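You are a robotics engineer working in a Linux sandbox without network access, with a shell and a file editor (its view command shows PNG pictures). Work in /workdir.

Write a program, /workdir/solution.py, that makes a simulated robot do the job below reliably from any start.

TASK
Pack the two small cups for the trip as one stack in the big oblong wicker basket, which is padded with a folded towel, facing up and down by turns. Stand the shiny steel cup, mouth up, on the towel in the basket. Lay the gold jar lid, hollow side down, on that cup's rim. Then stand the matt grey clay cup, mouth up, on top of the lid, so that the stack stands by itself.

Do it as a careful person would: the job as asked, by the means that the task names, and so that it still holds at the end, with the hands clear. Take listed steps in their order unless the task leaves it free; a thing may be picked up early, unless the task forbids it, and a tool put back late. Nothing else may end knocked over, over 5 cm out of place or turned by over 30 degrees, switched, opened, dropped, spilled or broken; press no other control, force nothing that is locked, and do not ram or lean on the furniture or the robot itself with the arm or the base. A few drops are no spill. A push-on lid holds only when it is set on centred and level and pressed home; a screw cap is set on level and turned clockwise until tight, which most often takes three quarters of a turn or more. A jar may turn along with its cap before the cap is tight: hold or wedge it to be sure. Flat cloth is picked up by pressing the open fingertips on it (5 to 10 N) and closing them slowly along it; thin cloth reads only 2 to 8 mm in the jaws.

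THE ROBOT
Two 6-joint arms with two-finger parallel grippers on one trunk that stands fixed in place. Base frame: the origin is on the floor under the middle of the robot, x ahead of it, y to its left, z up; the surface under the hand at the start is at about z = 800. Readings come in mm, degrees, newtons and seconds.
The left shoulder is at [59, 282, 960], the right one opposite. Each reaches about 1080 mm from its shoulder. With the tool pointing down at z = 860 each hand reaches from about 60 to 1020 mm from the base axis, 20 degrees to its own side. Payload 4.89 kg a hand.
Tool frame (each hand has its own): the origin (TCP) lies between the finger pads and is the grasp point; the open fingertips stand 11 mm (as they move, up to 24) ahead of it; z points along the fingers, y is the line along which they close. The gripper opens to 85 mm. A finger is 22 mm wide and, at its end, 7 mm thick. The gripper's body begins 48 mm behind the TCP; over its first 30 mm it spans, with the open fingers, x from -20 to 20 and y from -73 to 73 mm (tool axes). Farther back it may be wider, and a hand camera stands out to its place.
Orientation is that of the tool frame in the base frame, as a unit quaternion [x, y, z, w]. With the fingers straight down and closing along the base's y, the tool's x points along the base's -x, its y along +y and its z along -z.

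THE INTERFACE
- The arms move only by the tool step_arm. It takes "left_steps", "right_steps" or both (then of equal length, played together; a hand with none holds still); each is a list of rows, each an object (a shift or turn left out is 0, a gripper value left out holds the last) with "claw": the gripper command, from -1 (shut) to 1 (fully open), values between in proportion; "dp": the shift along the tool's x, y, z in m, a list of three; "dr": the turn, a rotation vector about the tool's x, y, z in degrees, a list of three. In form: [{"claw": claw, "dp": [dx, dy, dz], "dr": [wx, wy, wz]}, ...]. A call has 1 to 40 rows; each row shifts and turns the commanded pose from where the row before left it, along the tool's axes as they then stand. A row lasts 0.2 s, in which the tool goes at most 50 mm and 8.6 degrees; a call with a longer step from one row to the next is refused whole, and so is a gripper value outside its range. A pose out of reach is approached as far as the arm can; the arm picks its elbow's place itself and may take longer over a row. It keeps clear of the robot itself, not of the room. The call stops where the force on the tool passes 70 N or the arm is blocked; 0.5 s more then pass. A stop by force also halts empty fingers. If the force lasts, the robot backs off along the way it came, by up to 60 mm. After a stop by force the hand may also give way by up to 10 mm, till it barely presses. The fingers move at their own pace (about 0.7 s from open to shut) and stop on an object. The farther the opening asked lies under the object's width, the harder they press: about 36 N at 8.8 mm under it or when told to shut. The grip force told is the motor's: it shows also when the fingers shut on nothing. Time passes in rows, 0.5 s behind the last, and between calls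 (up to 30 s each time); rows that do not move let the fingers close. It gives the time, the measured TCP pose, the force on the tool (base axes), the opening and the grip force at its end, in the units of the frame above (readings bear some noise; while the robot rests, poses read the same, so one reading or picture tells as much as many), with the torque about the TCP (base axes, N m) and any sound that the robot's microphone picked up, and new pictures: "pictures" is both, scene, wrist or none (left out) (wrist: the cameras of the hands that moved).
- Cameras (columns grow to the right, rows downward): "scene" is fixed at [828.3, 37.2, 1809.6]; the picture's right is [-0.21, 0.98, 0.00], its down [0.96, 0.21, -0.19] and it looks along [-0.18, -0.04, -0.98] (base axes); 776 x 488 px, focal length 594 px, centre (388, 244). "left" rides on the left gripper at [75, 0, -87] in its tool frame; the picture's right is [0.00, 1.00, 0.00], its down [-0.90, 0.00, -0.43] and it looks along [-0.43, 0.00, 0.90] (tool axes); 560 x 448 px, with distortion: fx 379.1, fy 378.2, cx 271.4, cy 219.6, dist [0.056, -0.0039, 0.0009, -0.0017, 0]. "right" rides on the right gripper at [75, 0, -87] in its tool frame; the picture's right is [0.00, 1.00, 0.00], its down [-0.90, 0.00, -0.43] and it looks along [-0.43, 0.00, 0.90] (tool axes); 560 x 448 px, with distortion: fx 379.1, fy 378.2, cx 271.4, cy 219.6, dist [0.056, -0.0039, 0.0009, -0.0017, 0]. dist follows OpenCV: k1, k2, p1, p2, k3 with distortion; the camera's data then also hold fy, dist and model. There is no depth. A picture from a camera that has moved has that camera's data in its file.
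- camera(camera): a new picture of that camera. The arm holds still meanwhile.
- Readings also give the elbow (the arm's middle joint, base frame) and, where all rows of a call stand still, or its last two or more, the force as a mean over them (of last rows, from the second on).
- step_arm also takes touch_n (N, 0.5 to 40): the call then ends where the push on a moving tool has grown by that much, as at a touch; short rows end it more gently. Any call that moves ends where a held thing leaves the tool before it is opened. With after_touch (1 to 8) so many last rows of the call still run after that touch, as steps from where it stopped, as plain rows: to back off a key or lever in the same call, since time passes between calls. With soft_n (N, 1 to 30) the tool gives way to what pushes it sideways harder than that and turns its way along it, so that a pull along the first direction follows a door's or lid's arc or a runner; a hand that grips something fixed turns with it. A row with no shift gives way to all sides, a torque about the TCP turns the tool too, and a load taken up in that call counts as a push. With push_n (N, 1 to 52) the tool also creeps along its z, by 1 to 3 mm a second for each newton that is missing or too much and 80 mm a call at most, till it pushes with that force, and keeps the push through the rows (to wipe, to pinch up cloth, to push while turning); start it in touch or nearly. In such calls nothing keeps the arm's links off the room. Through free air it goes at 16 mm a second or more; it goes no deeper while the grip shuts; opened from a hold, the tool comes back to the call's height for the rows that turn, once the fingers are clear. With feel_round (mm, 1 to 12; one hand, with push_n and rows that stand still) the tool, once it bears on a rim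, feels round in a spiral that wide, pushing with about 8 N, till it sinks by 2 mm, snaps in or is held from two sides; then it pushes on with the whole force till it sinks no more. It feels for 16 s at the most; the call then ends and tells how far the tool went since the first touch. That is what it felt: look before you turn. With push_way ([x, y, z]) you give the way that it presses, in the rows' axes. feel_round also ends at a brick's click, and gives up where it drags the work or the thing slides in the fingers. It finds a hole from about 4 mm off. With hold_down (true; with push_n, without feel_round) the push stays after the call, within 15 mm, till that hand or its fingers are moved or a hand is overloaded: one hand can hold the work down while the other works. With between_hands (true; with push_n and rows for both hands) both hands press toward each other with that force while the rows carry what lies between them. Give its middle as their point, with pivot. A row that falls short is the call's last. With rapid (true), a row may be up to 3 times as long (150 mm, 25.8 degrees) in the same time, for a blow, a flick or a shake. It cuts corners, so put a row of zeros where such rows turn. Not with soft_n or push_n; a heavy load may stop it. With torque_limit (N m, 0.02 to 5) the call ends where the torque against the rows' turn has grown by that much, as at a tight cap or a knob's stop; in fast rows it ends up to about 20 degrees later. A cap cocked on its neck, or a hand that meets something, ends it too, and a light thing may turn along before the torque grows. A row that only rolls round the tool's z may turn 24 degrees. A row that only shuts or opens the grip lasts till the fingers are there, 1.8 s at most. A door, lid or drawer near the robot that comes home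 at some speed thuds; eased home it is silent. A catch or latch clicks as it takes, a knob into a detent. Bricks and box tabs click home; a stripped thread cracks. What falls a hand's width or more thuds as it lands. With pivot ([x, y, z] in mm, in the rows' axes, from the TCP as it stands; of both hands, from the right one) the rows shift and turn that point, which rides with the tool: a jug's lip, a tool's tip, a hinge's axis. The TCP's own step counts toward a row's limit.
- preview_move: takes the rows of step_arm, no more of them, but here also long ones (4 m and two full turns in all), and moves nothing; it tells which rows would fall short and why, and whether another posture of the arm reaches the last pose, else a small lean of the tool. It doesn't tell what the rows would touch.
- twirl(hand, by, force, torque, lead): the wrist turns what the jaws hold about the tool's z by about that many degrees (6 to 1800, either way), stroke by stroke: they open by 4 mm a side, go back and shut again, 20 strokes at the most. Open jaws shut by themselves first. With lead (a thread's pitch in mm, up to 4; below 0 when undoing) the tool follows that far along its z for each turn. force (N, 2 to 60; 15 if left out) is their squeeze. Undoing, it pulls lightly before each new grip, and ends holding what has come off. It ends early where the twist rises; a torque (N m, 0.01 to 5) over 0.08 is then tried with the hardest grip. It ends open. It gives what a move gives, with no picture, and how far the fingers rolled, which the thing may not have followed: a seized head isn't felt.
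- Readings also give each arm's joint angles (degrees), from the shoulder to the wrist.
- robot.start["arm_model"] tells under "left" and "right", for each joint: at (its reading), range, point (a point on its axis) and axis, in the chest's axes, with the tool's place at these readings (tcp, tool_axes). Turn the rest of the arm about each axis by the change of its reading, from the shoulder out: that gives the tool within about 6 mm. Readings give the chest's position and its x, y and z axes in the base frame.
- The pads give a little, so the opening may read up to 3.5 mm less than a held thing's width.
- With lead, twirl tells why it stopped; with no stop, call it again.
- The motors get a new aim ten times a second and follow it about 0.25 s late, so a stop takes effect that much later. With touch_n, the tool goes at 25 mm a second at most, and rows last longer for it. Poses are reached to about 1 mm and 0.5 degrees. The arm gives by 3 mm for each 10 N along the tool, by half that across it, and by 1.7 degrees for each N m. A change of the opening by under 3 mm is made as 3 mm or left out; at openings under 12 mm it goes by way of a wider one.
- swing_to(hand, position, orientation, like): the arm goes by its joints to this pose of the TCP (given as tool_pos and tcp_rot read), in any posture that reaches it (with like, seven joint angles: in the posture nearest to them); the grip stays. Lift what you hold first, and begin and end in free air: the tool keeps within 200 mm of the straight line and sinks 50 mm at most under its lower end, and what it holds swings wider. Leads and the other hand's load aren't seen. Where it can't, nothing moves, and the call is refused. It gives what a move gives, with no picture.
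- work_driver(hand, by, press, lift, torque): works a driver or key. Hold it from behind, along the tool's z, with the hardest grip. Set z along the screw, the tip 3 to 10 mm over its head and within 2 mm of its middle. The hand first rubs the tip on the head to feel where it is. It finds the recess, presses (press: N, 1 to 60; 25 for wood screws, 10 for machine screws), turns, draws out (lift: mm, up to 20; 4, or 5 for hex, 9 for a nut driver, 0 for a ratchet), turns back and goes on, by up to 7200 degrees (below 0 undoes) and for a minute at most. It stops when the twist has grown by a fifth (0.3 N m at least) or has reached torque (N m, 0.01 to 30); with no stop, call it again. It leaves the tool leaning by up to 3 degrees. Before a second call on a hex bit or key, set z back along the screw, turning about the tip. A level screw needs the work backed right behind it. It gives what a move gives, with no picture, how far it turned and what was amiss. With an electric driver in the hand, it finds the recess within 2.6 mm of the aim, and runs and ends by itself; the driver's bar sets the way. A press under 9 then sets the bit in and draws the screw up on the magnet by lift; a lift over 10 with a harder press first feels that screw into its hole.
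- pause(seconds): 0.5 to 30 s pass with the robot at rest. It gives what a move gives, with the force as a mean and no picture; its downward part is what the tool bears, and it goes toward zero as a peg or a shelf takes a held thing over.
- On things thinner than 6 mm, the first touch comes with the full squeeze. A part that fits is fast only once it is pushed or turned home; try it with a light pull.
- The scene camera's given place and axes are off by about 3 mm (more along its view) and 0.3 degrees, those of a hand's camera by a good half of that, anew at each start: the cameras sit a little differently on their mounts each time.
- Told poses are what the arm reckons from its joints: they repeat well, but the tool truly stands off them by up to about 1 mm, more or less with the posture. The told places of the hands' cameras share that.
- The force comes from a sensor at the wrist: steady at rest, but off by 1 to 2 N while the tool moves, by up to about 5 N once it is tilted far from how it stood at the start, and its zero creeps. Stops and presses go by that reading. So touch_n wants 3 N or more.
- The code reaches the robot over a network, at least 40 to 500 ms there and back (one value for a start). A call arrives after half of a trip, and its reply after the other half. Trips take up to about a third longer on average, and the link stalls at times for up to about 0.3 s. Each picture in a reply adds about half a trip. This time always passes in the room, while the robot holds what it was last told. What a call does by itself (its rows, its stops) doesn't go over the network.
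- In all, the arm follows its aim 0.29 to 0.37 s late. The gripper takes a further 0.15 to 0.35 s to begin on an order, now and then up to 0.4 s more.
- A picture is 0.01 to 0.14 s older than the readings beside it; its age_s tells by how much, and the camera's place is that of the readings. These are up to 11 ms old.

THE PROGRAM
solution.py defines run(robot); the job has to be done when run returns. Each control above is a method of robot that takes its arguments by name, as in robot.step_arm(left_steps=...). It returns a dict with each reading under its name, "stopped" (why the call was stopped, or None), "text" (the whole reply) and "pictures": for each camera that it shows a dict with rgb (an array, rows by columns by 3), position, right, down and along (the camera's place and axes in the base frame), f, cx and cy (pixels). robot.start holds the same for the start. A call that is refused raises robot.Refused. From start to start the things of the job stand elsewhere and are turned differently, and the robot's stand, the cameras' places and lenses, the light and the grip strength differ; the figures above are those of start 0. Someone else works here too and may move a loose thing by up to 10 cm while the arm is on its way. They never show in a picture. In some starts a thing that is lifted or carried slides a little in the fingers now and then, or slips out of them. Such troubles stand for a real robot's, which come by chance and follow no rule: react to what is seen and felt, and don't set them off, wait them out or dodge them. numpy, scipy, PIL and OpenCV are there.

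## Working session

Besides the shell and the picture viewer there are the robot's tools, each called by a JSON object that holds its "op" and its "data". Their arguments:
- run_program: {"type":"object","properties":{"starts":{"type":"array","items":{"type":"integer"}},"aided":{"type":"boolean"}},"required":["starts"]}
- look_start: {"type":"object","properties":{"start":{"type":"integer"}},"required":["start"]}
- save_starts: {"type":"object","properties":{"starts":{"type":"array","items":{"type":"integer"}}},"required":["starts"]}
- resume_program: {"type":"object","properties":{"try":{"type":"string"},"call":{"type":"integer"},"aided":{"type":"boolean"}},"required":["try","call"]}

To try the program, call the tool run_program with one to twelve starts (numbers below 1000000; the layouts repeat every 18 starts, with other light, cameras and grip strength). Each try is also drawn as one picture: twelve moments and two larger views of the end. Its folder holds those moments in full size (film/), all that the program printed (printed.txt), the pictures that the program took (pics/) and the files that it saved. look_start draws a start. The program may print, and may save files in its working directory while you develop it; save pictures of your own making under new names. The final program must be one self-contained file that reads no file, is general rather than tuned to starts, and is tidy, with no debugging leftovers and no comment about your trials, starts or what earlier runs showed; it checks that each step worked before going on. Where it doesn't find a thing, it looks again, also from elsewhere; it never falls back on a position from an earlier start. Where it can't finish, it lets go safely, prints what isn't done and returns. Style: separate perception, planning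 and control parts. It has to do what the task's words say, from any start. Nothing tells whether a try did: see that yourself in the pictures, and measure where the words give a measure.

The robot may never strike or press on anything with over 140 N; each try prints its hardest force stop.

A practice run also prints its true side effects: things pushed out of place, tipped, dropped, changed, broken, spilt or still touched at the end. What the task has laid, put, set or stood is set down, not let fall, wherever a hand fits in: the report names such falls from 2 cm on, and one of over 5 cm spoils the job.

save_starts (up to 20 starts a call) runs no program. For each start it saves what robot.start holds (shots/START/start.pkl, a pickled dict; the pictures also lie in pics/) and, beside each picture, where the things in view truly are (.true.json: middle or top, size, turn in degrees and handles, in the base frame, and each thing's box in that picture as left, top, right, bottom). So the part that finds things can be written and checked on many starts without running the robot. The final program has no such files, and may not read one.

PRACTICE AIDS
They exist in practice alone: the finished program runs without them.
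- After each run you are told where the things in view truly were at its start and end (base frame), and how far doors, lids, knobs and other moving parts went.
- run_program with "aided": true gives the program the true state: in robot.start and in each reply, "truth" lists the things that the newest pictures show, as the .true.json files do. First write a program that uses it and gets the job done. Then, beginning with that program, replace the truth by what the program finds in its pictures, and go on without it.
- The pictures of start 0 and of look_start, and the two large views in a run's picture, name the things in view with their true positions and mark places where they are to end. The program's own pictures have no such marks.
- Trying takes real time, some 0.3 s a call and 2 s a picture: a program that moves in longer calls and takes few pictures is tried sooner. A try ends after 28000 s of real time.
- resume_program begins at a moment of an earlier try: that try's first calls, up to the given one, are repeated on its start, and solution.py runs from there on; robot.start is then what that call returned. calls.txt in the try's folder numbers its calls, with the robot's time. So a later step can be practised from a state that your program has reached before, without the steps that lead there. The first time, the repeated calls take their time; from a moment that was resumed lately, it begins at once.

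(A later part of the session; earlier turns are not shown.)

View /workdir/tmp/scenes0.png

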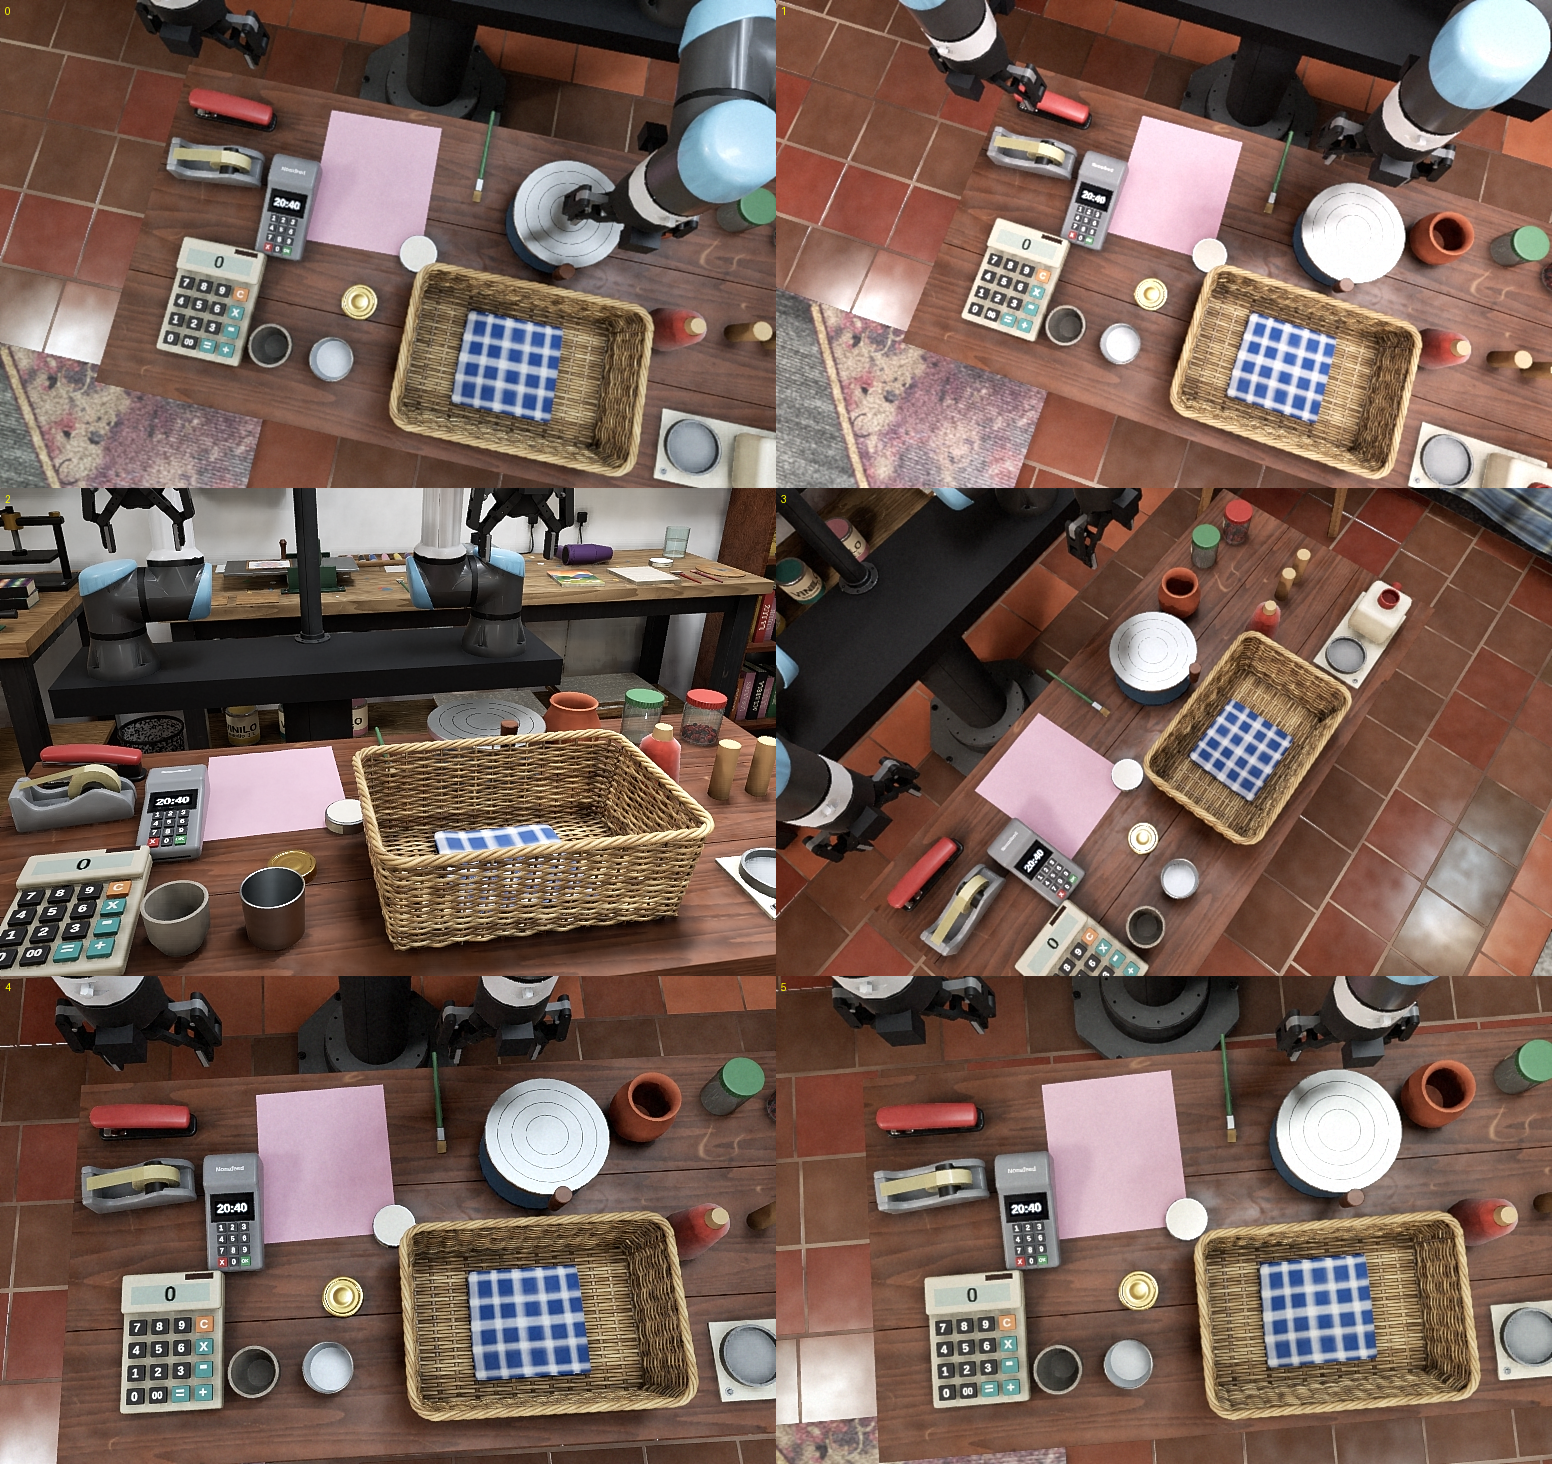

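View /workdir/tmp/scenes1.png

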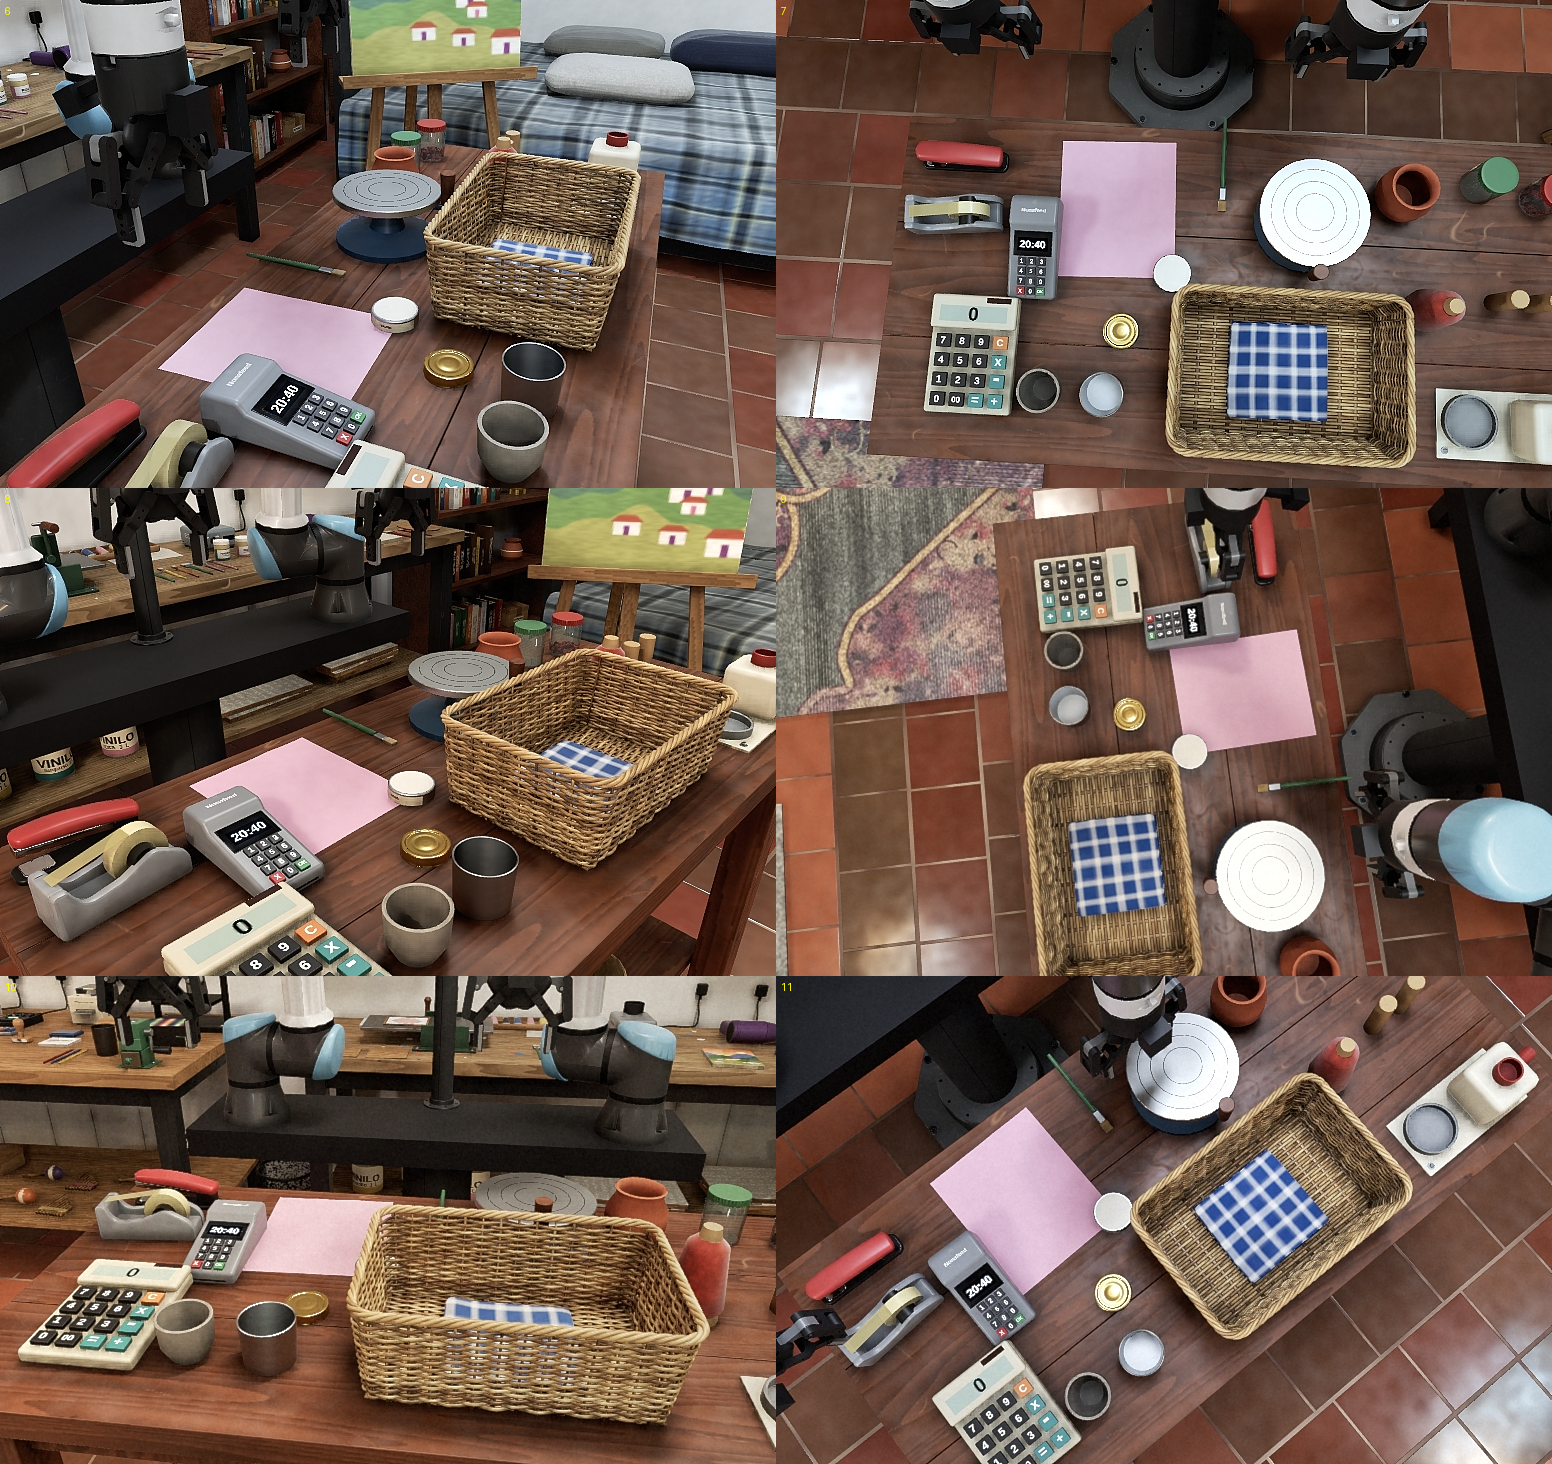

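View /workdir/tmp/scenes2.png

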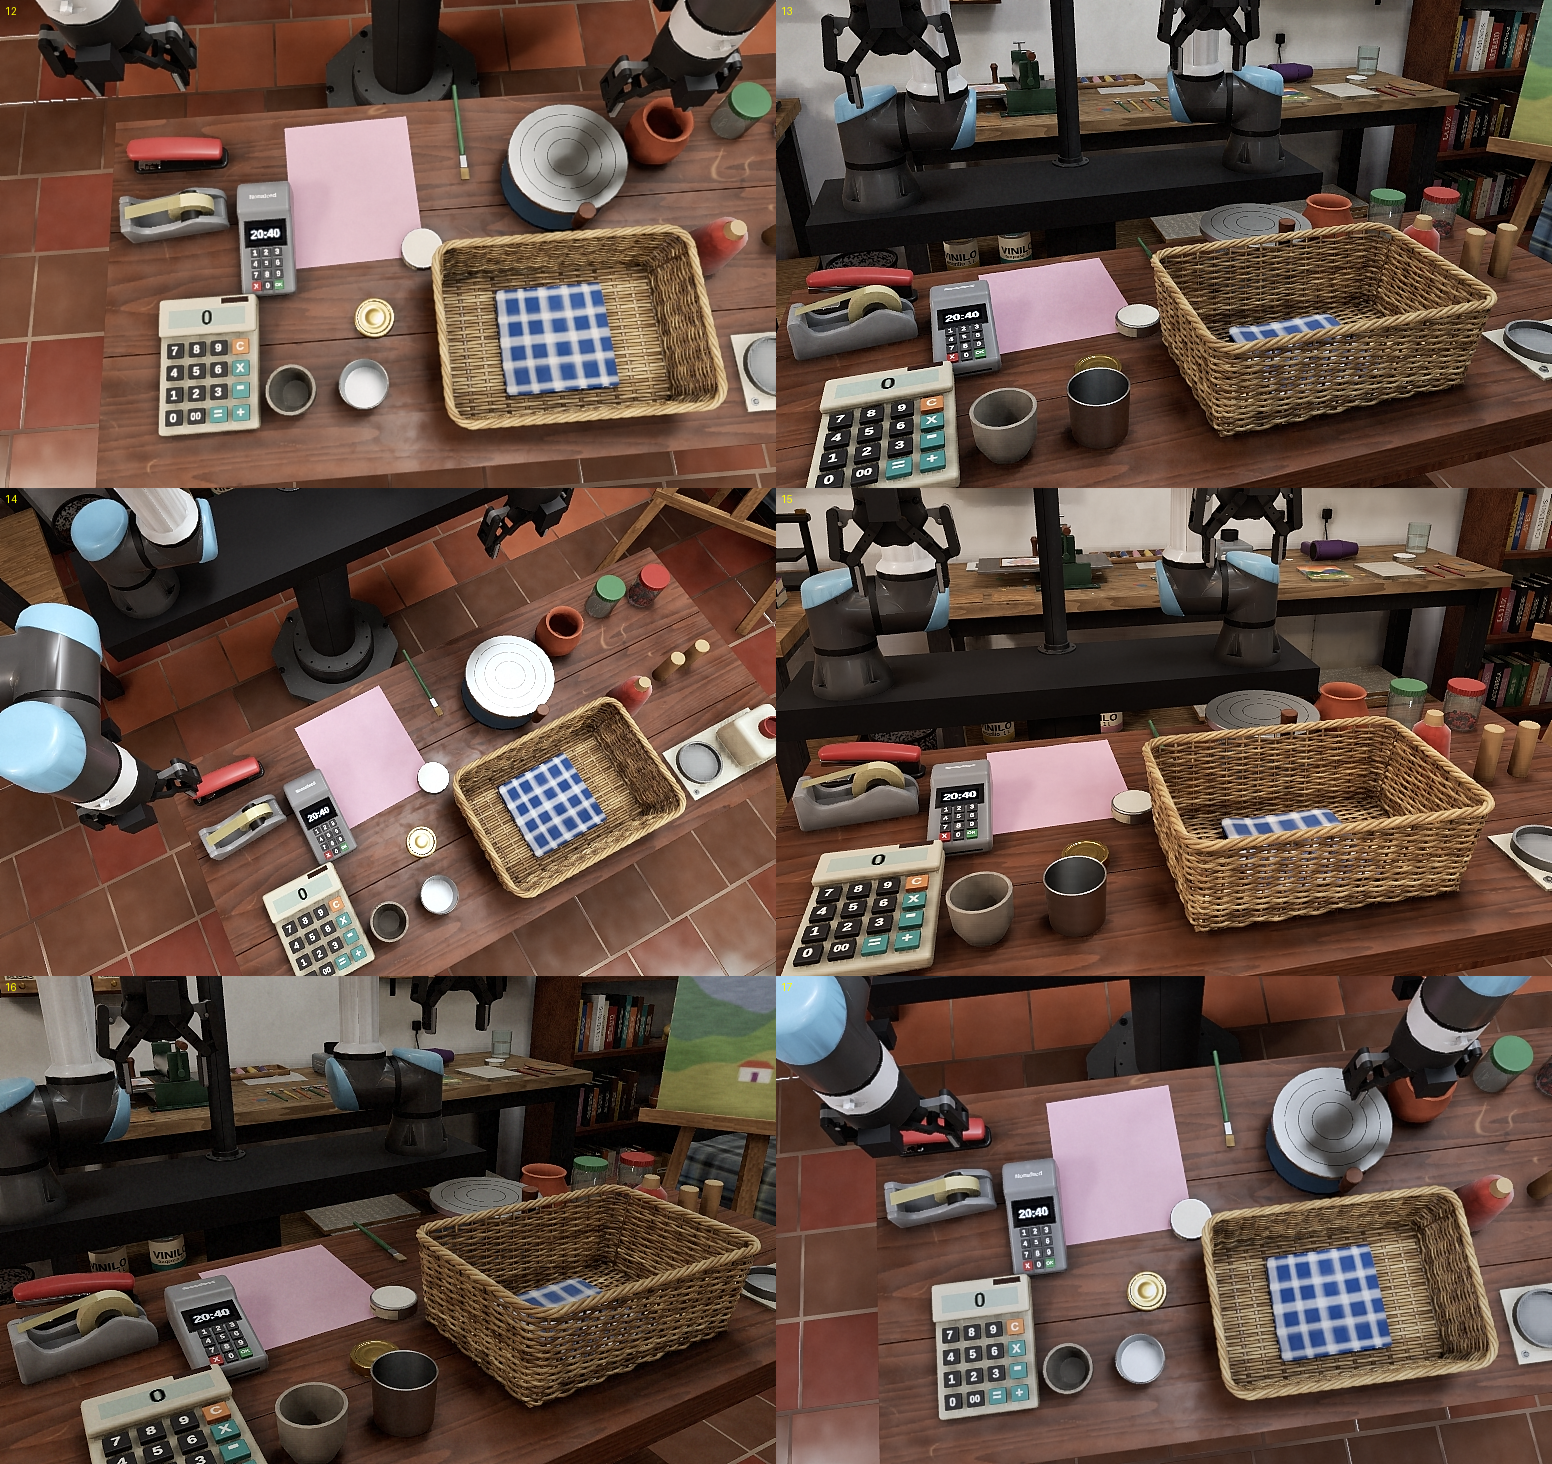

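```bash
cd /workdir; python3 -c "
import json,pickle,numpy as np
for s in range(18):
    T={}
    for c in ['left','right','scene']:
        for t in json.load(open(f'shots/{s}/pics/000_{c}.true.json'))['things']: T[t['name']]=t
    d=pickle.load(open(f'shots/{s}/start.pkl','rb'))
    print('==',s,d['left_tool_pos'],d['right_tool_pos'],d['pictures']['scene']['position'],d['pictures']['scene']['f'],d['chest position'])
    for n in ['dosing cup','lid','unfired clay cup','wicker basket','folded tea towel']:
        t=T.get(n)
        print('   ',n, t and (t['centre'],t['size'],t['yaw'],t['tilt'],t['foot_top_z']))
    print('    others:',[n for n in T if n not in ['dosing cup','lid','unfired clay cup','wicker basket','folded tea towel']])
"
```

```text
== 0 [602.6, 282.4, 1055.8] [497.8, -257.1, 1104.8] [ 828.3   37.2 1809.6] 593.6 [0.0, -0.1, 960.1]
    dosing cup ([850.0, -50.0, 830.0], [68.0, 66.0, 60.0], 0.0, 0, [800.0, 860.0])
    lid ([750.0, -30.0, 807.0], [61.0, 61.0, 14.0], 0.0, 0, [800.0, 814.0])
    unfired clay cup ([850.0, -150.0, 828.0], [68.0, 65.0, 55.0], 0.0, 0, [800.0, 855.0])
    wicker basket ([800.0, 230.0, 865.0], [360.0, 250.0, 130.0], 90.0, 0, [800.0, 930.0])
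    folded tea towel ([800.0, 230.0, 816.0], [158.0, 164.0, 17.0], 0.0, 0, [807.0, 825.0])
    others: ['banding wheel head', 'banding wheel', 'stapler arm', 'plain terracotta pot', 'cone of red wool', 'stapler', 'tape dispenser', 'card reader', 'slip brush', 'card reader five key', 'white slip tin']
== 1 [540.9, 147.4, 1143.8] [568.5, -357.6, 1086.1] [ 845.7  -24.  1825.7] 562.2 [-0.0, -0.0, 960.1]
    dosing cup ([850.0, -100.0, 830.0], [68.0, 66.0, 60.0], 0.0, 0, [800.0, 860.0])
    lid ([750.0, -80.0, 807.0], [61.0, 61.0, 14.0], 0.0, 0, [800.0, 814.0])
    unfired clay cup ([850.0, -200.0, 828.0], [68.0, 65.0, 55.0], 0.0, 0, [800.0, 855.0])
    wicker basket None
    folded tea towel ([800.0, 180.0, 816.0], [158.0, 164.0, 17.0], 0.0, 0, [807.0, 825.0])
    others: ['stapler arm', 'tape dispenser', 'banding wheel head', 'stapler', 'card reader', 'card reader five key', 'card reader cancel key', 'card reader enter key', 'calculator 7 key', 'calculator 8 key', 'banding wheel', 'calculator 9 key']
== 2 [604.5, 265.3, 1129.0] [498.2, -256.4, 1139.4] [1525.8  -69.8 1311.7] 670.4 [0.1, -0.2, 959.9]
    dosing cup ([950.0, -100.0, 830.0], [68.0, 66.0, 60.0], 0.0, 0, [800.0, 860.0])
    lid ([850.0, -80.0, 807.0], [61.0, 61.0, 14.0], 0.0, 0, [800.0, 814.0])
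    unfired clay cup ([950.0, -200.0, 828.0], [68.0, 65.0, 55.0], 0.0, 0, [800.0, 855.0])
    wicker basket None
    folded tea towel ([900.0, 180.0, 816.0], [158.0, 164.0, 17.0], 0.0, 0, [807.0, 825.0])
    others: ['banding wheel head', 'plain terracotta pot', 'banding wheel', 'stapler arm', 'stapler', 'spare jar lid', 'cone of red wool', 'slip brush', 'card reader', 'tape dispenser', 'spare jar', 'sheet of wrapping paper']
== 3 [511.0, 230.9, 1133.6] [524.0, -288.2, 1081.8] [ 903.6 -155.9 1790.4] 506.8 [0.0, 0.0, 960.1]
    dosing cup ([900.0, -100.0, 830.0], [68.0, 66.0, 60.0], 0.0, 0, [800.0, 860.0])
    lid ([800.0, -80.0, 807.0], [61.0, 61.0, 14.0], 0.0, 0, [800.0, 814.0])
    unfired clay cup ([900.0, -200.0, 828.0], [68.0, 65.0, 55.0], 0.0, 0, [800.0, 855.0])
    wicker basket None
    folded tea towel ([850.0, 180.0, 816.0], [158.0, 164.0, 17.0], 0.0, 0, [807.0, 825.0])
    others: ['stapler arm', 'banding wheel head', 'stapler', 'tape dispenser', 'card reader', 'card reader five key', 'plain terracotta pot', 'banding wheel', 'card reader cancel key', 'sheet of wrapping paper', 'card reader enter key', 'slip brush']
== 4 [546.4, 128.9, 1038.8] [580.2, -243.2, 1126.9] [ 944.3  -25.6 1771.4] 670.4 [-0.1, -0.0, 959.8]
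    dosing cup ([900.0, -100.0, 830.0], [68.0, 66.0, 60.0], 0.0, 0, [800.0, 860.0])
    lid ([800.0, -80.0, 807.0], [61.0, 61.0, 14.0], 0.0, 0, [800.0, 814.0])
    unfired clay cup ([900.0, -200.0, 828.0], [68.0, 65.0, 55.0], 0.0, 0, [800.0, 855.0])
    wicker basket None
    folded tea towel ([850.0, 180.0, 816.0], [158.0, 164.0, 17.0], 0.0, 0, [807.0, 825.0])
    others: ['banding wheel head', 'slip brush', 'banding wheel', 'white slip tin', 'card reader', 'stapler arm', 'plain terracotta pot', 'card reader five key', 'sheet of wrapping paper', 'tape dispenser', 'stapler', 'card reader cancel key']
== 5 [530.6, 180.5, 1040.5] [494.9, -262.9, 1109.4] [ 788.8  -39.4 1814.3] 669.1 [0.1, 0.1, 960.0]
    dosing cup ([900.0, -100.0, 830.0], [68.0, 66.0, 60.0], 0.0, 0, [800.0, 860.0])
    lid ([800.0, -80.0, 807.0], [61.0, 61.0, 14.0], 0.0, 0, [800.0, 814.0])
    unfired clay cup ([900.0, -200.0, 828.0], [68.0, 65.0, 55.0], 0.0, 0, [800.0, 855.0])
    wicker basket None
    folded tea towel ([850.0, 180.0, 816.0], [158.0, 164.0, 17.0], 0.0, 0, [807.0, 825.0])
    others: ['banding wheel head', 'banding wheel', 'slip brush', 'plain terracotta pot', 'stapler arm', 'stapler', 'card reader', 'tape dispenser', 'white slip tin', 'card reader five key', 'sheet of wrapping paper', 'cone of red wool']
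== 6 [532.8, 174.1, 1119.3] [568.0, -202.2, 1043.3] [ 970.  -653.7 1308. ] 670.4 [0.0, -0.1, 959.9]
    dosing cup ([900.0, -50.0, 830.0], [68.0, 66.0, 60.0], 0.0, 0, [800.0, 860.0])
    lid ([800.0, -30.0, 807.0], [61.0, 61.0, 14.0], 0.0, 0, [800.0, 814.0])
    unfired clay cup ([900.0, -150.0, 828.0], [68.0, 65.0, 55.0], 0.0, 0, [800.0, 855.0])
    wicker basket None
    folded tea towel ([850.0, 230.0, 816.0], [158.0, 164.0, 17.0], 0.0, 0, [807.0, 825.0])
    others: ['stapler arm', 'card reader', 'card reader five key', 'stapler', 'tape dispenser', 'banding wheel head', 'card reader cancel key', 'card reader enter key', 'sheet of wrapping paper', 'slip brush', 'banding wheel', 'calculator clear key']
== 7 [527.4, 189.3, 1131.9] [501.3, -250.9, 1093.6] [ 870.8   -4.5 1818.3] 603.2 [-0.1, -0.0, 960.0]
    dosing cup ([950.0, -100.0, 830.0], [68.0, 66.0, 60.0], 0.0, 0, [800.0, 860.0])
    lid ([850.0, -80.0, 807.0], [61.0, 61.0, 14.0], 0.0, 0, [800.0, 814.0])
    unfired clay cup ([950.0, -200.0, 828.0], [68.0, 65.0, 55.0], 0.0, 0, [800.0, 855.0])
    wicker basket None
    folded tea towel ([900.0, 180.0, 816.0], [158.0, 164.0, 17.0], 0.0, 0, [807.0, 825.0])
    others: ['banding wheel head', 'stapler arm', 'stapler', 'card reader', 'banding wheel', 'tape dispenser', 'slip brush', 'plain terracotta pot', 'sheet of wrapping paper', 'card reader five key', 'card reader cancel key', 'card reader enter key']
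== 8 [547.4, 121.7, 1065.3] [510.1, -234.6, 1100.7] [1275.6 -605.5 1283.9] 670.4 [0.0, -0.1, 960.0]
    dosing cup ([950.0, -150.0, 830.0], [68.0, 66.0, 60.0], 0.0, 0, [800.0, 860.0])
    lid ([850.0, -130.0, 807.0], [61.0, 61.0, 14.0], 0.0, 0, [800.0, 814.0])
    unfired clay cup ([950.0, -250.0, 828.0], [68.0, 65.0, 55.0], 0.0, 0, [800.0, 855.0])
    wicker basket None
    folded tea towel ([900.0, 130.0, 816.0], [158.0, 164.0, 17.0], 0.0, 0, [807.0, 825.0])
    others: ['banding wheel head', 'banding wheel', 'slip brush', 'plain terracotta pot', 'stapler arm', 'sheet of wrapping paper', 'stapler', 'card reader', 'white slip tin', 'card reader five key', 'tape dispenser', 'spare jar lid']
== 9 [551.3, 97.7, 1099.8] [684.9, -315.4, 1070.3] [ 803.2   33.8 1813.3] 557.6 [0.1, 0.2, 960.2]
    dosing cup ([950.0, -150.0, 830.0], [68.0, 66.0, 60.0], 0.0, 0, [800.0, 860.0])
    lid ([850.0, -130.0, 807.0], [61.0, 61.0, 14.0], 0.0, 0, [800.0, 814.0])
    unfired clay cup ([950.0, -250.0, 828.0], [68.0, 65.0, 55.0], 0.0, 0, [800.0, 855.0])
    wicker basket None
    folded tea towel ([900.0, 130.0, 816.0], [158.0, 164.0, 17.0], 0.0, 0, [807.0, 825.0])
    others: ['banding wheel head', 'card reader', 'card reader five key', 'card reader cancel key', 'card reader enter key', 'tape dispenser', 'stapler arm', 'stapler', 'slip brush', 'banding wheel', 'calculator clear key', 'calculator 9 key']
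== 10 [547.1, 121.8, 1098.0] [628.5, -357.5, 1110.1] [1504.1   66.5 1317.9] 670.4 [-0.0, 0.0, 960.1]
    dosing cup ([900.0, -150.0, 830.0], [68.0, 66.0, 60.0], 0.0, 0, [800.0, 860.0])
    lid ([800.0, -130.0, 807.0], [61.0, 61.0, 14.0], 0.0, 0, [800.0, 814.0])
    unfired clay cup ([900.0, -250.0, 828.0], [68.0, 65.0, 55.0], 0.0, 0, [800.0, 855.0])
    wicker basket None
    folded tea towel ([850.0, 130.0, 816.0], [158.0, 164.0, 17.0], 0.0, 0, [807.0, 825.0])
    others: ['banding wheel head', 'banding wheel', 'stapler arm', 'tape dispenser', 'card reader', 'card reader five key', 'slip brush', 'card reader cancel key', 'card reader enter key', 'stapler', 'plain terracotta pot', 'calculator 9 key']
== 11 [542.5, 141.8, 1047.6] [631.8, -375.2, 1136.6] [ 840.3  -56.7 1833.7] 648.8 [-0.1, -0.2, 960.1]
    dosing cup ([850.0, -100.0, 830.0], [68.0, 66.0, 60.0], 0.0, 0, [800.0, 860.0])
    lid ([750.0, -80.0, 807.0], [61.0, 61.0, 14.0], 0.0, 0, [800.0, 814.0])
    unfired clay cup ([850.0, -200.0, 828.0], [68.0, 65.0, 55.0], 0.0, 0, [800.0, 855.0])
    wicker basket ([800.0, 180.0, 865.0], [360.0, 250.0, 130.0], 90.0, 0, [800.0, 930.0])
    folded tea towel ([800.0, 180.0, 816.0], [158.0, 164.0, 17.0], 0.0, 0, [807.0, 825.0])
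    others: ['banding wheel head', 'banding wheel', 'slip brush', 'white slip tin', 'plain terracotta pot', 'tape dispenser', 'stapler arm', 'card reader five key', 'card reader cancel key', 'sheet of wrapping paper', 'calculator 7 key']
== 12 [658.0, 231.7, 1048.5] [630.8, -371.5, 1128.2] [1059.6 -127.3 1780.9] 670.4 [0.0, -0.0, 959.8]
    dosing cup ([950.0, -150.0, 830.0], [68.0, 66.0, 60.0], 0.0, 0, [800.0, 860.0])
    lid ([850.0, -130.0, 807.0], [61.0, 61.0, 14.0], 0.0, 0, [800.0, 814.0])
    unfired clay cup ([950.0, -250.0, 828.0], [68.0, 65.0, 55.0], 0.0, 0, [800.0, 855.0])
    wicker basket ([900.0, 130.0, 865.0], [360.0, 250.0, 130.0], 90.0, 0, [800.0, 930.0])
    folded tea towel ([900.0, 130.0, 816.0], [158.0, 164.0, 17.0], 0.0, 0, [807.0, 825.0])
    others: ['banding wheel head', 'plain terracotta pot', 'banding wheel', 'cone of red wool', 'stapler arm', 'spare jar lid', 'tape dispenser', 'stapler', 'card reader', 'slip brush', 'spare jar']
== 13 [551.1, 101.6, 1129.4] [622.5, -319.3, 1123.4] [1477.9 -264.  1294.9] 670.4 [0.1, 0.2, 960.1]
    dosing cup ([900.0, -150.0, 830.0], [68.0, 66.0, 60.0], 0.0, 0, [800.0, 860.0])
    lid ([800.0, -130.0, 807.0], [61.0, 61.0, 14.0], 0.0, 0, [800.0, 814.0])
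    unfired clay cup ([900.0, -250.0, 828.0], [68.0, 65.0, 55.0], 0.0, 0, [800.0, 855.0])
    wicker basket None
    folded tea towel ([850.0, 130.0, 816.0], [158.0, 164.0, 17.0], 0.0, 0, [807.0, 825.0])
    others: ['banding wheel head', 'card reader', 'card reader five key', 'stapler arm', 'tape dispenser', 'card reader cancel key', 'card reader enter key', 'banding wheel', 'slip brush', 'stapler', 'calculator clear key', 'calculator 9 key']
== 14 [523.6, 199.3, 1135.9] [660.5, -464.2, 1107.5] [ 939.1 -238.6 1854.1] 533.4 [0.1, -0.1, 960.2]
    dosing cup ([950.0, -150.0, 830.0], [68.0, 66.0, 60.0], 0.0, 0, [800.0, 860.0])
    lid ([850.0, -130.0, 807.0], [61.0, 61.0, 14.0], 0.0, 0, [800.0, 814.0])
    unfired clay cup ([950.0, -250.0, 828.0], [68.0, 65.0, 55.0], 0.0, 0, [800.0, 855.0])
    wicker basket None
    folded tea towel ([900.0, 130.0, 816.0], [158.0, 164.0, 17.0], 0.0, 0, [807.0, 825.0])
    others: ['stapler arm', 'banding wheel head', 'tape dispenser', 'stapler', 'plain terracotta pot', 'card reader', 'card reader five key', 'banding wheel', 'card reader cancel key', 'calculator 7 key', 'calculator 8 key', 'card reader enter key']
== 15 [579.9, 216.6, 1133.1] [560.0, -219.3, 1112.5] [1439.7  -89.2 1309.7] 670.4 [0.1, 0.0, 959.8]
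    dosing cup ([850.0, -50.0, 830.0], [68.0, 66.0, 60.0], 0.0, 0, [800.0, 860.0])
    lid ([750.0, -30.0, 807.0], [61.0, 61.0, 14.0], 0.0, 0, [800.0, 814.0])
    unfired clay cup ([850.0, -150.0, 828.0], [68.0, 65.0, 55.0], 0.0, 0, [800.0, 855.0])
    wicker basket ([800.0, 230.0, 865.0], [360.0, 250.0, 130.0], 90.0, 0, [800.0, 930.0])
    folded tea towel ([800.0, 230.0, 816.0], [158.0, 164.0, 17.0], 0.0, 0, [807.0, 825.0])
    others: ['banding wheel head', 'card reader', 'card reader five key', 'stapler arm', 'tape dispenser', 'card reader cancel key', 'card reader enter key', 'banding wheel', 'stapler', 'sheet of wrapping paper', 'slip brush']
== 16 [521.8, 205.7, 1139.2] [513.6, -222.7, 1092.6] [1384.3 -386.  1259.4] 670.4 [-0.1, -0.0, 960.1]
    dosing cup ([900.0, -100.0, 830.0], [68.0, 66.0, 60.0], 0.0, 0, [800.0, 860.0])
    lid ([800.0, -80.0, 807.0], [61.0, 61.0, 14.0], 0.0, 0, [800.0, 814.0])
    unfired clay cup ([900.0, -200.0, 828.0], [68.0, 65.0, 55.0], 0.0, 0, [800.0, 855.0])
    wicker basket None
    folded tea towel ([850.0, 180.0, 816.0], [158.0, 164.0, 17.0], 0.0, 0, [807.0, 825.0])
    others: ['banding wheel head', 'stapler arm', 'card reader', 'stapler', 'sheet of wrapping paper', 'card reader five key', 'tape dispenser', 'banding wheel', 'plain terracotta pot', 'card reader enter key', 'card reader cancel key', 'slip brush']
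== 17 [577.4, 206.0, 1035.7] [580.6, -378.4, 1057.3] [ 922.4 -127.7 1795.2] 670.4 [0.0, -0.1, 960.1]
    dosing cup ([850.0, -150.0, 830.0], [68.0, 66.0, 60.0], 0.0, 0, [800.0, 860.0])
    lid ([750.0, -130.0, 807.0], [61.0, 61.0, 14.0], 0.0, 0, [800.0, 814.0])
    unfired clay cup ([850.0, -250.0, 828.0], [68.0, 65.0, 55.0], 0.0, 0, [800.0, 855.0])
    wicker basket ([800.0, 130.0, 865.0], [360.0, 250.0, 130.0], 90.0, 0, [800.0, 930.0])
    folded tea towel ([800.0, 130.0, 816.0], [158.0, 164.0, 17.0], 0.0, 0, [807.0, 825.0])
    others: ['banding wheel head', 'banding wheel', 'tape dispenser', 'plain terracotta pot', 'stapler arm', 'card reader', 'card reader five key', 'card reader cancel key', 'cone of red wool', 'stapler', 'card reader enter key']
```

```bash
cd /workdir; mkdir -p dev; cat > dev/base.py <<'EOF'
import numpy as np, pickle, json
from scipy.spatial.transform import Rotation as Rot

def tool_R(yaw, pitch=0.0):
    """yaw: heading of the hand; pitch: fingers lean outward along the heading"""
    return (Rot.from_euler('z', yaw, degrees=True) * Rot.from_euler('y', 180 - pitch, degrees=True))

class Arm:
    def __init__(s, robot):
        s.r = robot; s.last = robot.start; s.claw = {'left': 1.0, 'right': 1.0}; s.truth = {}
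        s.note(robot.start)
    def note(s, rep):
        if 'left_tool_pos' in rep: s.last = rep
        tr = rep.get('truth')
        if tr:
            if isinstance(tr, dict): tr = tr.get('things', [])
            for t in tr: s.truth[t['name']] = t
        return rep
    def pose(s, h):
        return np.array(s.last[h + '_tool_pos'], float), Rot.from_quat(s.last[h + '_tcp_rot'])
    def rows(s, h, p, R, step=40., turn=7.):
        p0, R0 = s.pose(h)
        R = R0 if R is None else R
        rv = (R0.inv() * R).as_rotvec(degrees=True)
        d = np.asarray(p, float) - p0
        n = int(max(1, np.ceil(np.linalg.norm(d) / step), np.ceil(np.linalg.norm(rv) / turn)))
        out = []
        for i in range(n):
            Ri = R0 * Rot.from_rotvec(rv * i / n, degrees=True)
            out.append({'dp': (Ri.inv().apply(d / n) / 1000).tolist(), 'dr': (rv / n).tolist()})
        return out
    def move(s, h, p, R=None, step=40., turn=7., **kw):
        rows = s.rows(h, p, R, step, turn)
        for i in range(0, len(rows), 40):
            rep = s.note(s.r.step_arm(**{h + '_steps': rows[i:i + 40]}, **kw))
            if rep['stopped']: break
        print('move', h, np.round(p, 1), '->', rep[h + '_tool_pos'], 'F', rep[h + '_force'], 'w', rep[h + '_gripper_width'], 'stop', rep['stopped'], 't', rep['clock'])
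        return rep
    def grip(s, h, width):
        c = float(np.clip(width / 85. * 2 - 1, -1, 1))
        rep = s.note(s.r.step_arm(**{h + '_steps': [{'claw': c}, {}, {}]}))
        print('grip', h, width, '->', rep[h + '_gripper_width'], rep[h + '_grip_force'], rep[h + '_force'], rep['stopped'])
        return rep
    def look(s, cam, tag=None):
        rep = s.note(s.r.camera(camera=cam))
        if tag: pickle.dump({'pic': rep['pictures'][cam], 'truth': rep.get('truth')}, open(f'{tag}.pkl', 'wb'))
        return rep
    def tell(s, *names):
        for n in names:
            t = s.truth.get(n)
            print('   TRUE', n, t and (t['centre'], t['tilt'], t['foot_top_z']))
EOF
cat > dev/e1.py <<'EOF'
def run(robot):
    a = Arm(robot)
    print(type(robot.start['truth']), str(robot.start['truth'])[:300])
    steel = np.array(a.truth['dosing cup']['centre']); lid = np.array(a.truth['lid']['centre']); clay = np.array(a.truth['unfired clay cup']['centre'])
    h = 'right'
    R = tool_R(20, 0)
    rep = a.move(h, [lid[0], lid[1], 950], R); print(rep['text'])
    rep = a.look(h, 'lid950'); print(rep.keys()); print(rep['text'])
    a.move(h, [steel[0], steel[1], 900], R); a.look(h, 'steel900')
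    a.move(h, [clay[0], clay[1], 900], R); a.look(h, 'clay900')
    print(robot.preview_move(right_steps=a.rows(h, [950, -100, 850], R, 1000, 100))['text'])
    a.move(h, [lid[0], lid[1], 900], R)
    a.move(h, [lid[0], lid[1], 850], R); a.look(h, 'lid850')
    a.grip(h, 72)
    rep = a.move(h, [lid[0], lid[1], 800], R, step=5, touch_n=4); print(rep['text'])
    p, _ = a.pose(h)
    a.move(h, p + [0, 0, 3], R)
    a.grip(h, 55); a.look(h, 'lidheld')
    a.move(h, [lid[0], lid[1], 900], R); a.look(h); a.tell('lid')
    a.move(h, [steel[0], steel[1], 900], R); a.look(h, 'lidover'); a.tell('lid')
    rep = a.move(h, [steel[0], steel[1], 860], R, step=2, touch_n=3); a.look(h, 'lidon'); a.tell('lid', 'dosing cup')
    a.grip(h, 75); a.look(h); a.tell('lid', 'dosing cup')
    a.move(h, [steel[0], steel[1], 920], R); a.look(h, 'after'); a.tell('lid', 'dosing cup')
EOF
cat dev/base.py dev/e1.py > solution.py
```

```text
(no output)
```

{"op": "run_program", "data": {"starts": [0], "aided": true}}

```text
start 0: the program ran to its end; ended at 30 s after 25 calls; force stops 0; side effects: none; picture: runs/002_start0/film.png
truly, at the start (base frame, mm): dosing cup middle [850.0, -50.0, 830.0], turned 0.0 degrees; folded tea towel middle [800.0, 230.0, 816.0], turned 0.0 degrees; lid middle [750.0, -30.0, 807.0], turned 0.0 degrees; unfired clay cup middle [850.0, -150.0, 828.0], turned 0.0 degrees; banding wheel head middle [557.0, 270.0, 885.0], turned to -0.0 degrees (shut 0.0, open 360.0); banding wheel middle [550.0, 270.0, 830.0], turned 90.0 degrees; stapler arm middle [470.0, -319.0, 841.0], turned to -0.0 degrees (shut 0.0, open 9.0); plain terracotta pot middle [500.0, 430.0, 846.0], turned 0.0 degrees; cone of red wool middle [690.0, 470.0, 865.0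], turned 0.0 degrees; wicker basket middle [800.0, 230.0, 865.0], turned 90.0 degrees; stapler middle [470.0, -320.0, 816.0], turned 90.0 degrees; tape dispenser middle [570.0, -320.0, 836.0], turned 95.0 degrees; card reader middle [620.0, -183.0, 827.0], turned 90.0 degrees; slip brush middle [453.0, 130.0, 804.0], turned 0.0 degrees; card reader five key middle [661.0, -183.0, 831.0], slid to -0.0 (shut 0.0, open 2.0); white slip tin middle [650.0, 50.0, 809.0], turned 0.0 degrees
truly, at the end (base frame, mm): dosing cup middle [850.0, -50.0, 830.0], turned 0.0 degrees; folded tea towel middle [800.0, 230.0, 816.0], turned 0.0 degrees; lid middle [850.0, -50.0, 860.0], turned 0.0 degrees; unfired clay cup middle [850.0, -150.0, 828.0], turned 0.0 degrees; banding wheel head middle [557.0, 270.0, 885.0], turned to -0.0 degrees (shut 0.0, open 360.0); calculator minus key middle [842.0, -224.0, 824.0], slid to -0.0 (shut 0.0, open 3.0); calculator plus key middle [873.0, -224.0, 824.0], slid to -0.0 (shut 0.0, open 3.0); calculator times key middle [811.0, -223.0, 824.0], slid to -0.0 (shut 0.0, open 3.0); calculator 3 key middle [842.0, -255.0, 824.0], slid to -0.0 (shut 0.0, open 3.0); calculator equals key middle [873.0, -255.0, 824.0], slid to -0.0 (shut 0.0, open 3.0); calculator 6 key middle [811.0, -254.0, 824.0], slid to -0.0 (shut 0.0, open 3.0); banding wheel middle [550.0, 270.0, 830.0], turned 90.0 degrees; white slip tin middle [650.0, 50.0, 809.0], turned 0.0 degrees; desk calculator middle [800.0, -270.0, 816.0], turned 90.0 degrees; calculator 2 key middle [842.0, -286.0, 824.0], slid to -0.0 (shut 0.0, open 3.0); calculator double zero key middle [873.0, -286.0, 824.0], slid to -0.0 (shut 0.0, open 3.0)
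truly, parts that move: banding wheel head turns from 0 (shut) to 360 (open) degrees: -0 at the start, -0 to -0 on the way, -0 at the end; stapler arm turns from 0 (shut) to 9 (open) degrees: -0 at the start, -0 to -0 on the way, -0 at the end; card reader five key slides from 0 (shut) to 2 (open) mm: -0 at the start, -0 to -0 on the way, -0 at the end; card reader enter key slides from 0 (shut) to 2 (open) mm: -0 at the start, -0 to -0 on the way, -0 at the end; card reader cancel key slides from 0 (shut) to 2 (open) mm: -0 at the start, -0 to -0 on the way, -0 at the end; calculator clear key slides from 0 (shut) to 3 (open) mm: -0 at the start, -0 to -0 on the way, -0 at the end; calculator times key slides from 0 (shut) to 3 (open) mm: -0 at the start, -0 to -0 on the way, -0 at the end; calculator minus key slides from 0 (shut) to 3 (open) mm: -0 at the start, -0 to -0 on the way, -0 at the end
ve right [750. -30. 850.] -> [750.6, -30.2, 849.9] F [0.0, 0.2, 0.3] w 85.1 stop None t 11.2
grip right 72 -> 72.4 0.1 [-0.1, -0.1, 0.6] None
move right [750. -30. 800.] -> [749.7, -30.5, 815.6] F [-0.2, -0.1, 1.1] w 72.4 stop stopped in row 9 (right hand): the force on the tool changed by as much as was asked; the commanded pose now lies on the row's line, as far along as the tool got t 15.6
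clock: 15.6
left_tool_pos: [602.6, 282.3, 1056.0]
left_tcp_rot: [0.0, 1.0, 0.0, 0.0]
left_force: [0.1, 0.1, 0.0]
left_moment: [-0.01, 0.02, 0.0]
left_gripper_width: 85.1
left_grip_force: 0.1
left_joint angles: [0.4, 8.1, 0.0, 94.0, 102.2, 90.0, 0.4]
left_elbow: [120.1, 412.7, 1380.9]
right_tool_pos: [749.7, -30.5, 815.6]
right_tcp_rot: [-0.174, 0.985, 0.0, 0.0]
right_force: [-0.2, -0.1, 1.1]
right_moment: [0.03, -0.01, 0.03]
right_gripper_width: 72.4
right_grip_force: 0.3
right_joint angles: [19.7, 50.6, 0.0, 65.4, 116.0, 90.0, -0.3]
right_elbow: [366.8, -302.1, 1229.9]
right joints allow a turn about the tool's z of: [170.0, -170.0]
chest position: [0.0, -0.1, 960.1]
chest axes: [[1.0, 0.0, 0.0], [0.0, 1.0, 0.0], [0.0, 0.0, 1.0]]
stopped in row 9 (right hand): the force on the tool changed by as much as was asked; the commanded pose now lies on the row's line, as far along as the tool got
move right [749.7 -30.5 818.6] -> [749.7, -30.4, 818.3] F [0.2, -0.2, -0.7] w 72.4 stop None t 16.6
grip right 55 -> 60.7 17.8 [0.2, -0.3, -0.9] None
move right [750. -30. 900.] -> [749.9, -30.6, 899.5] F [0.0, -0.3, -0.4] w 60.7 stop None t 21.1
   TRUE lid ([750.0, -30.0, 888.0], 0, [881.0, 895.0])
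move right [850. -50. 900.] -> [849.8, -50.2, 900.5] F [0.2, 0.2, -0.1] w 60.7 stop None t 22.7
   TRUE lid ([850.0, -50.0, 888.0], 0, [881.0, 896.0])
move right [850. -50. 860.] -> [849.6, -49.9, 878.9] F [0.5, -0.4, 1.2] w 60.7 stop stopped in row 14 (right hand): the force on the tool changed by as much as was asked; the commanded pose now lies on the row's line, as far along as the tool got t 26.4
   TRUE lid ([850.0, -50.0, 867.0], 0, [860.0, 874.0])
   TRUE dosing cup ([850.0, -50.0, 830.0], 0, [800.0, 860.0])
grip right 75 -> 75.2 0.0 [0.3, -0.1, 0.7] None
   TRUE lid ([850.0, -50.0, 860.0], 3, [852.0, 868.0])
   TRUE dosing cup ([850.0, -50.0, 830.0], 0, [800.0, 860.0])
move right [850. -50. 920.] -> [850.0, -50.9, 919.9] F [0.2, 0.4, 0.0] w 75.2 stop None t 29.8
   TRUE lid ([850.0, -50.0, 860.0], 3, [852.0, 868.0])
   TRUE dosing cup ([850.0, -50.0, 830.0], 0, [800.0, 860.0])
```

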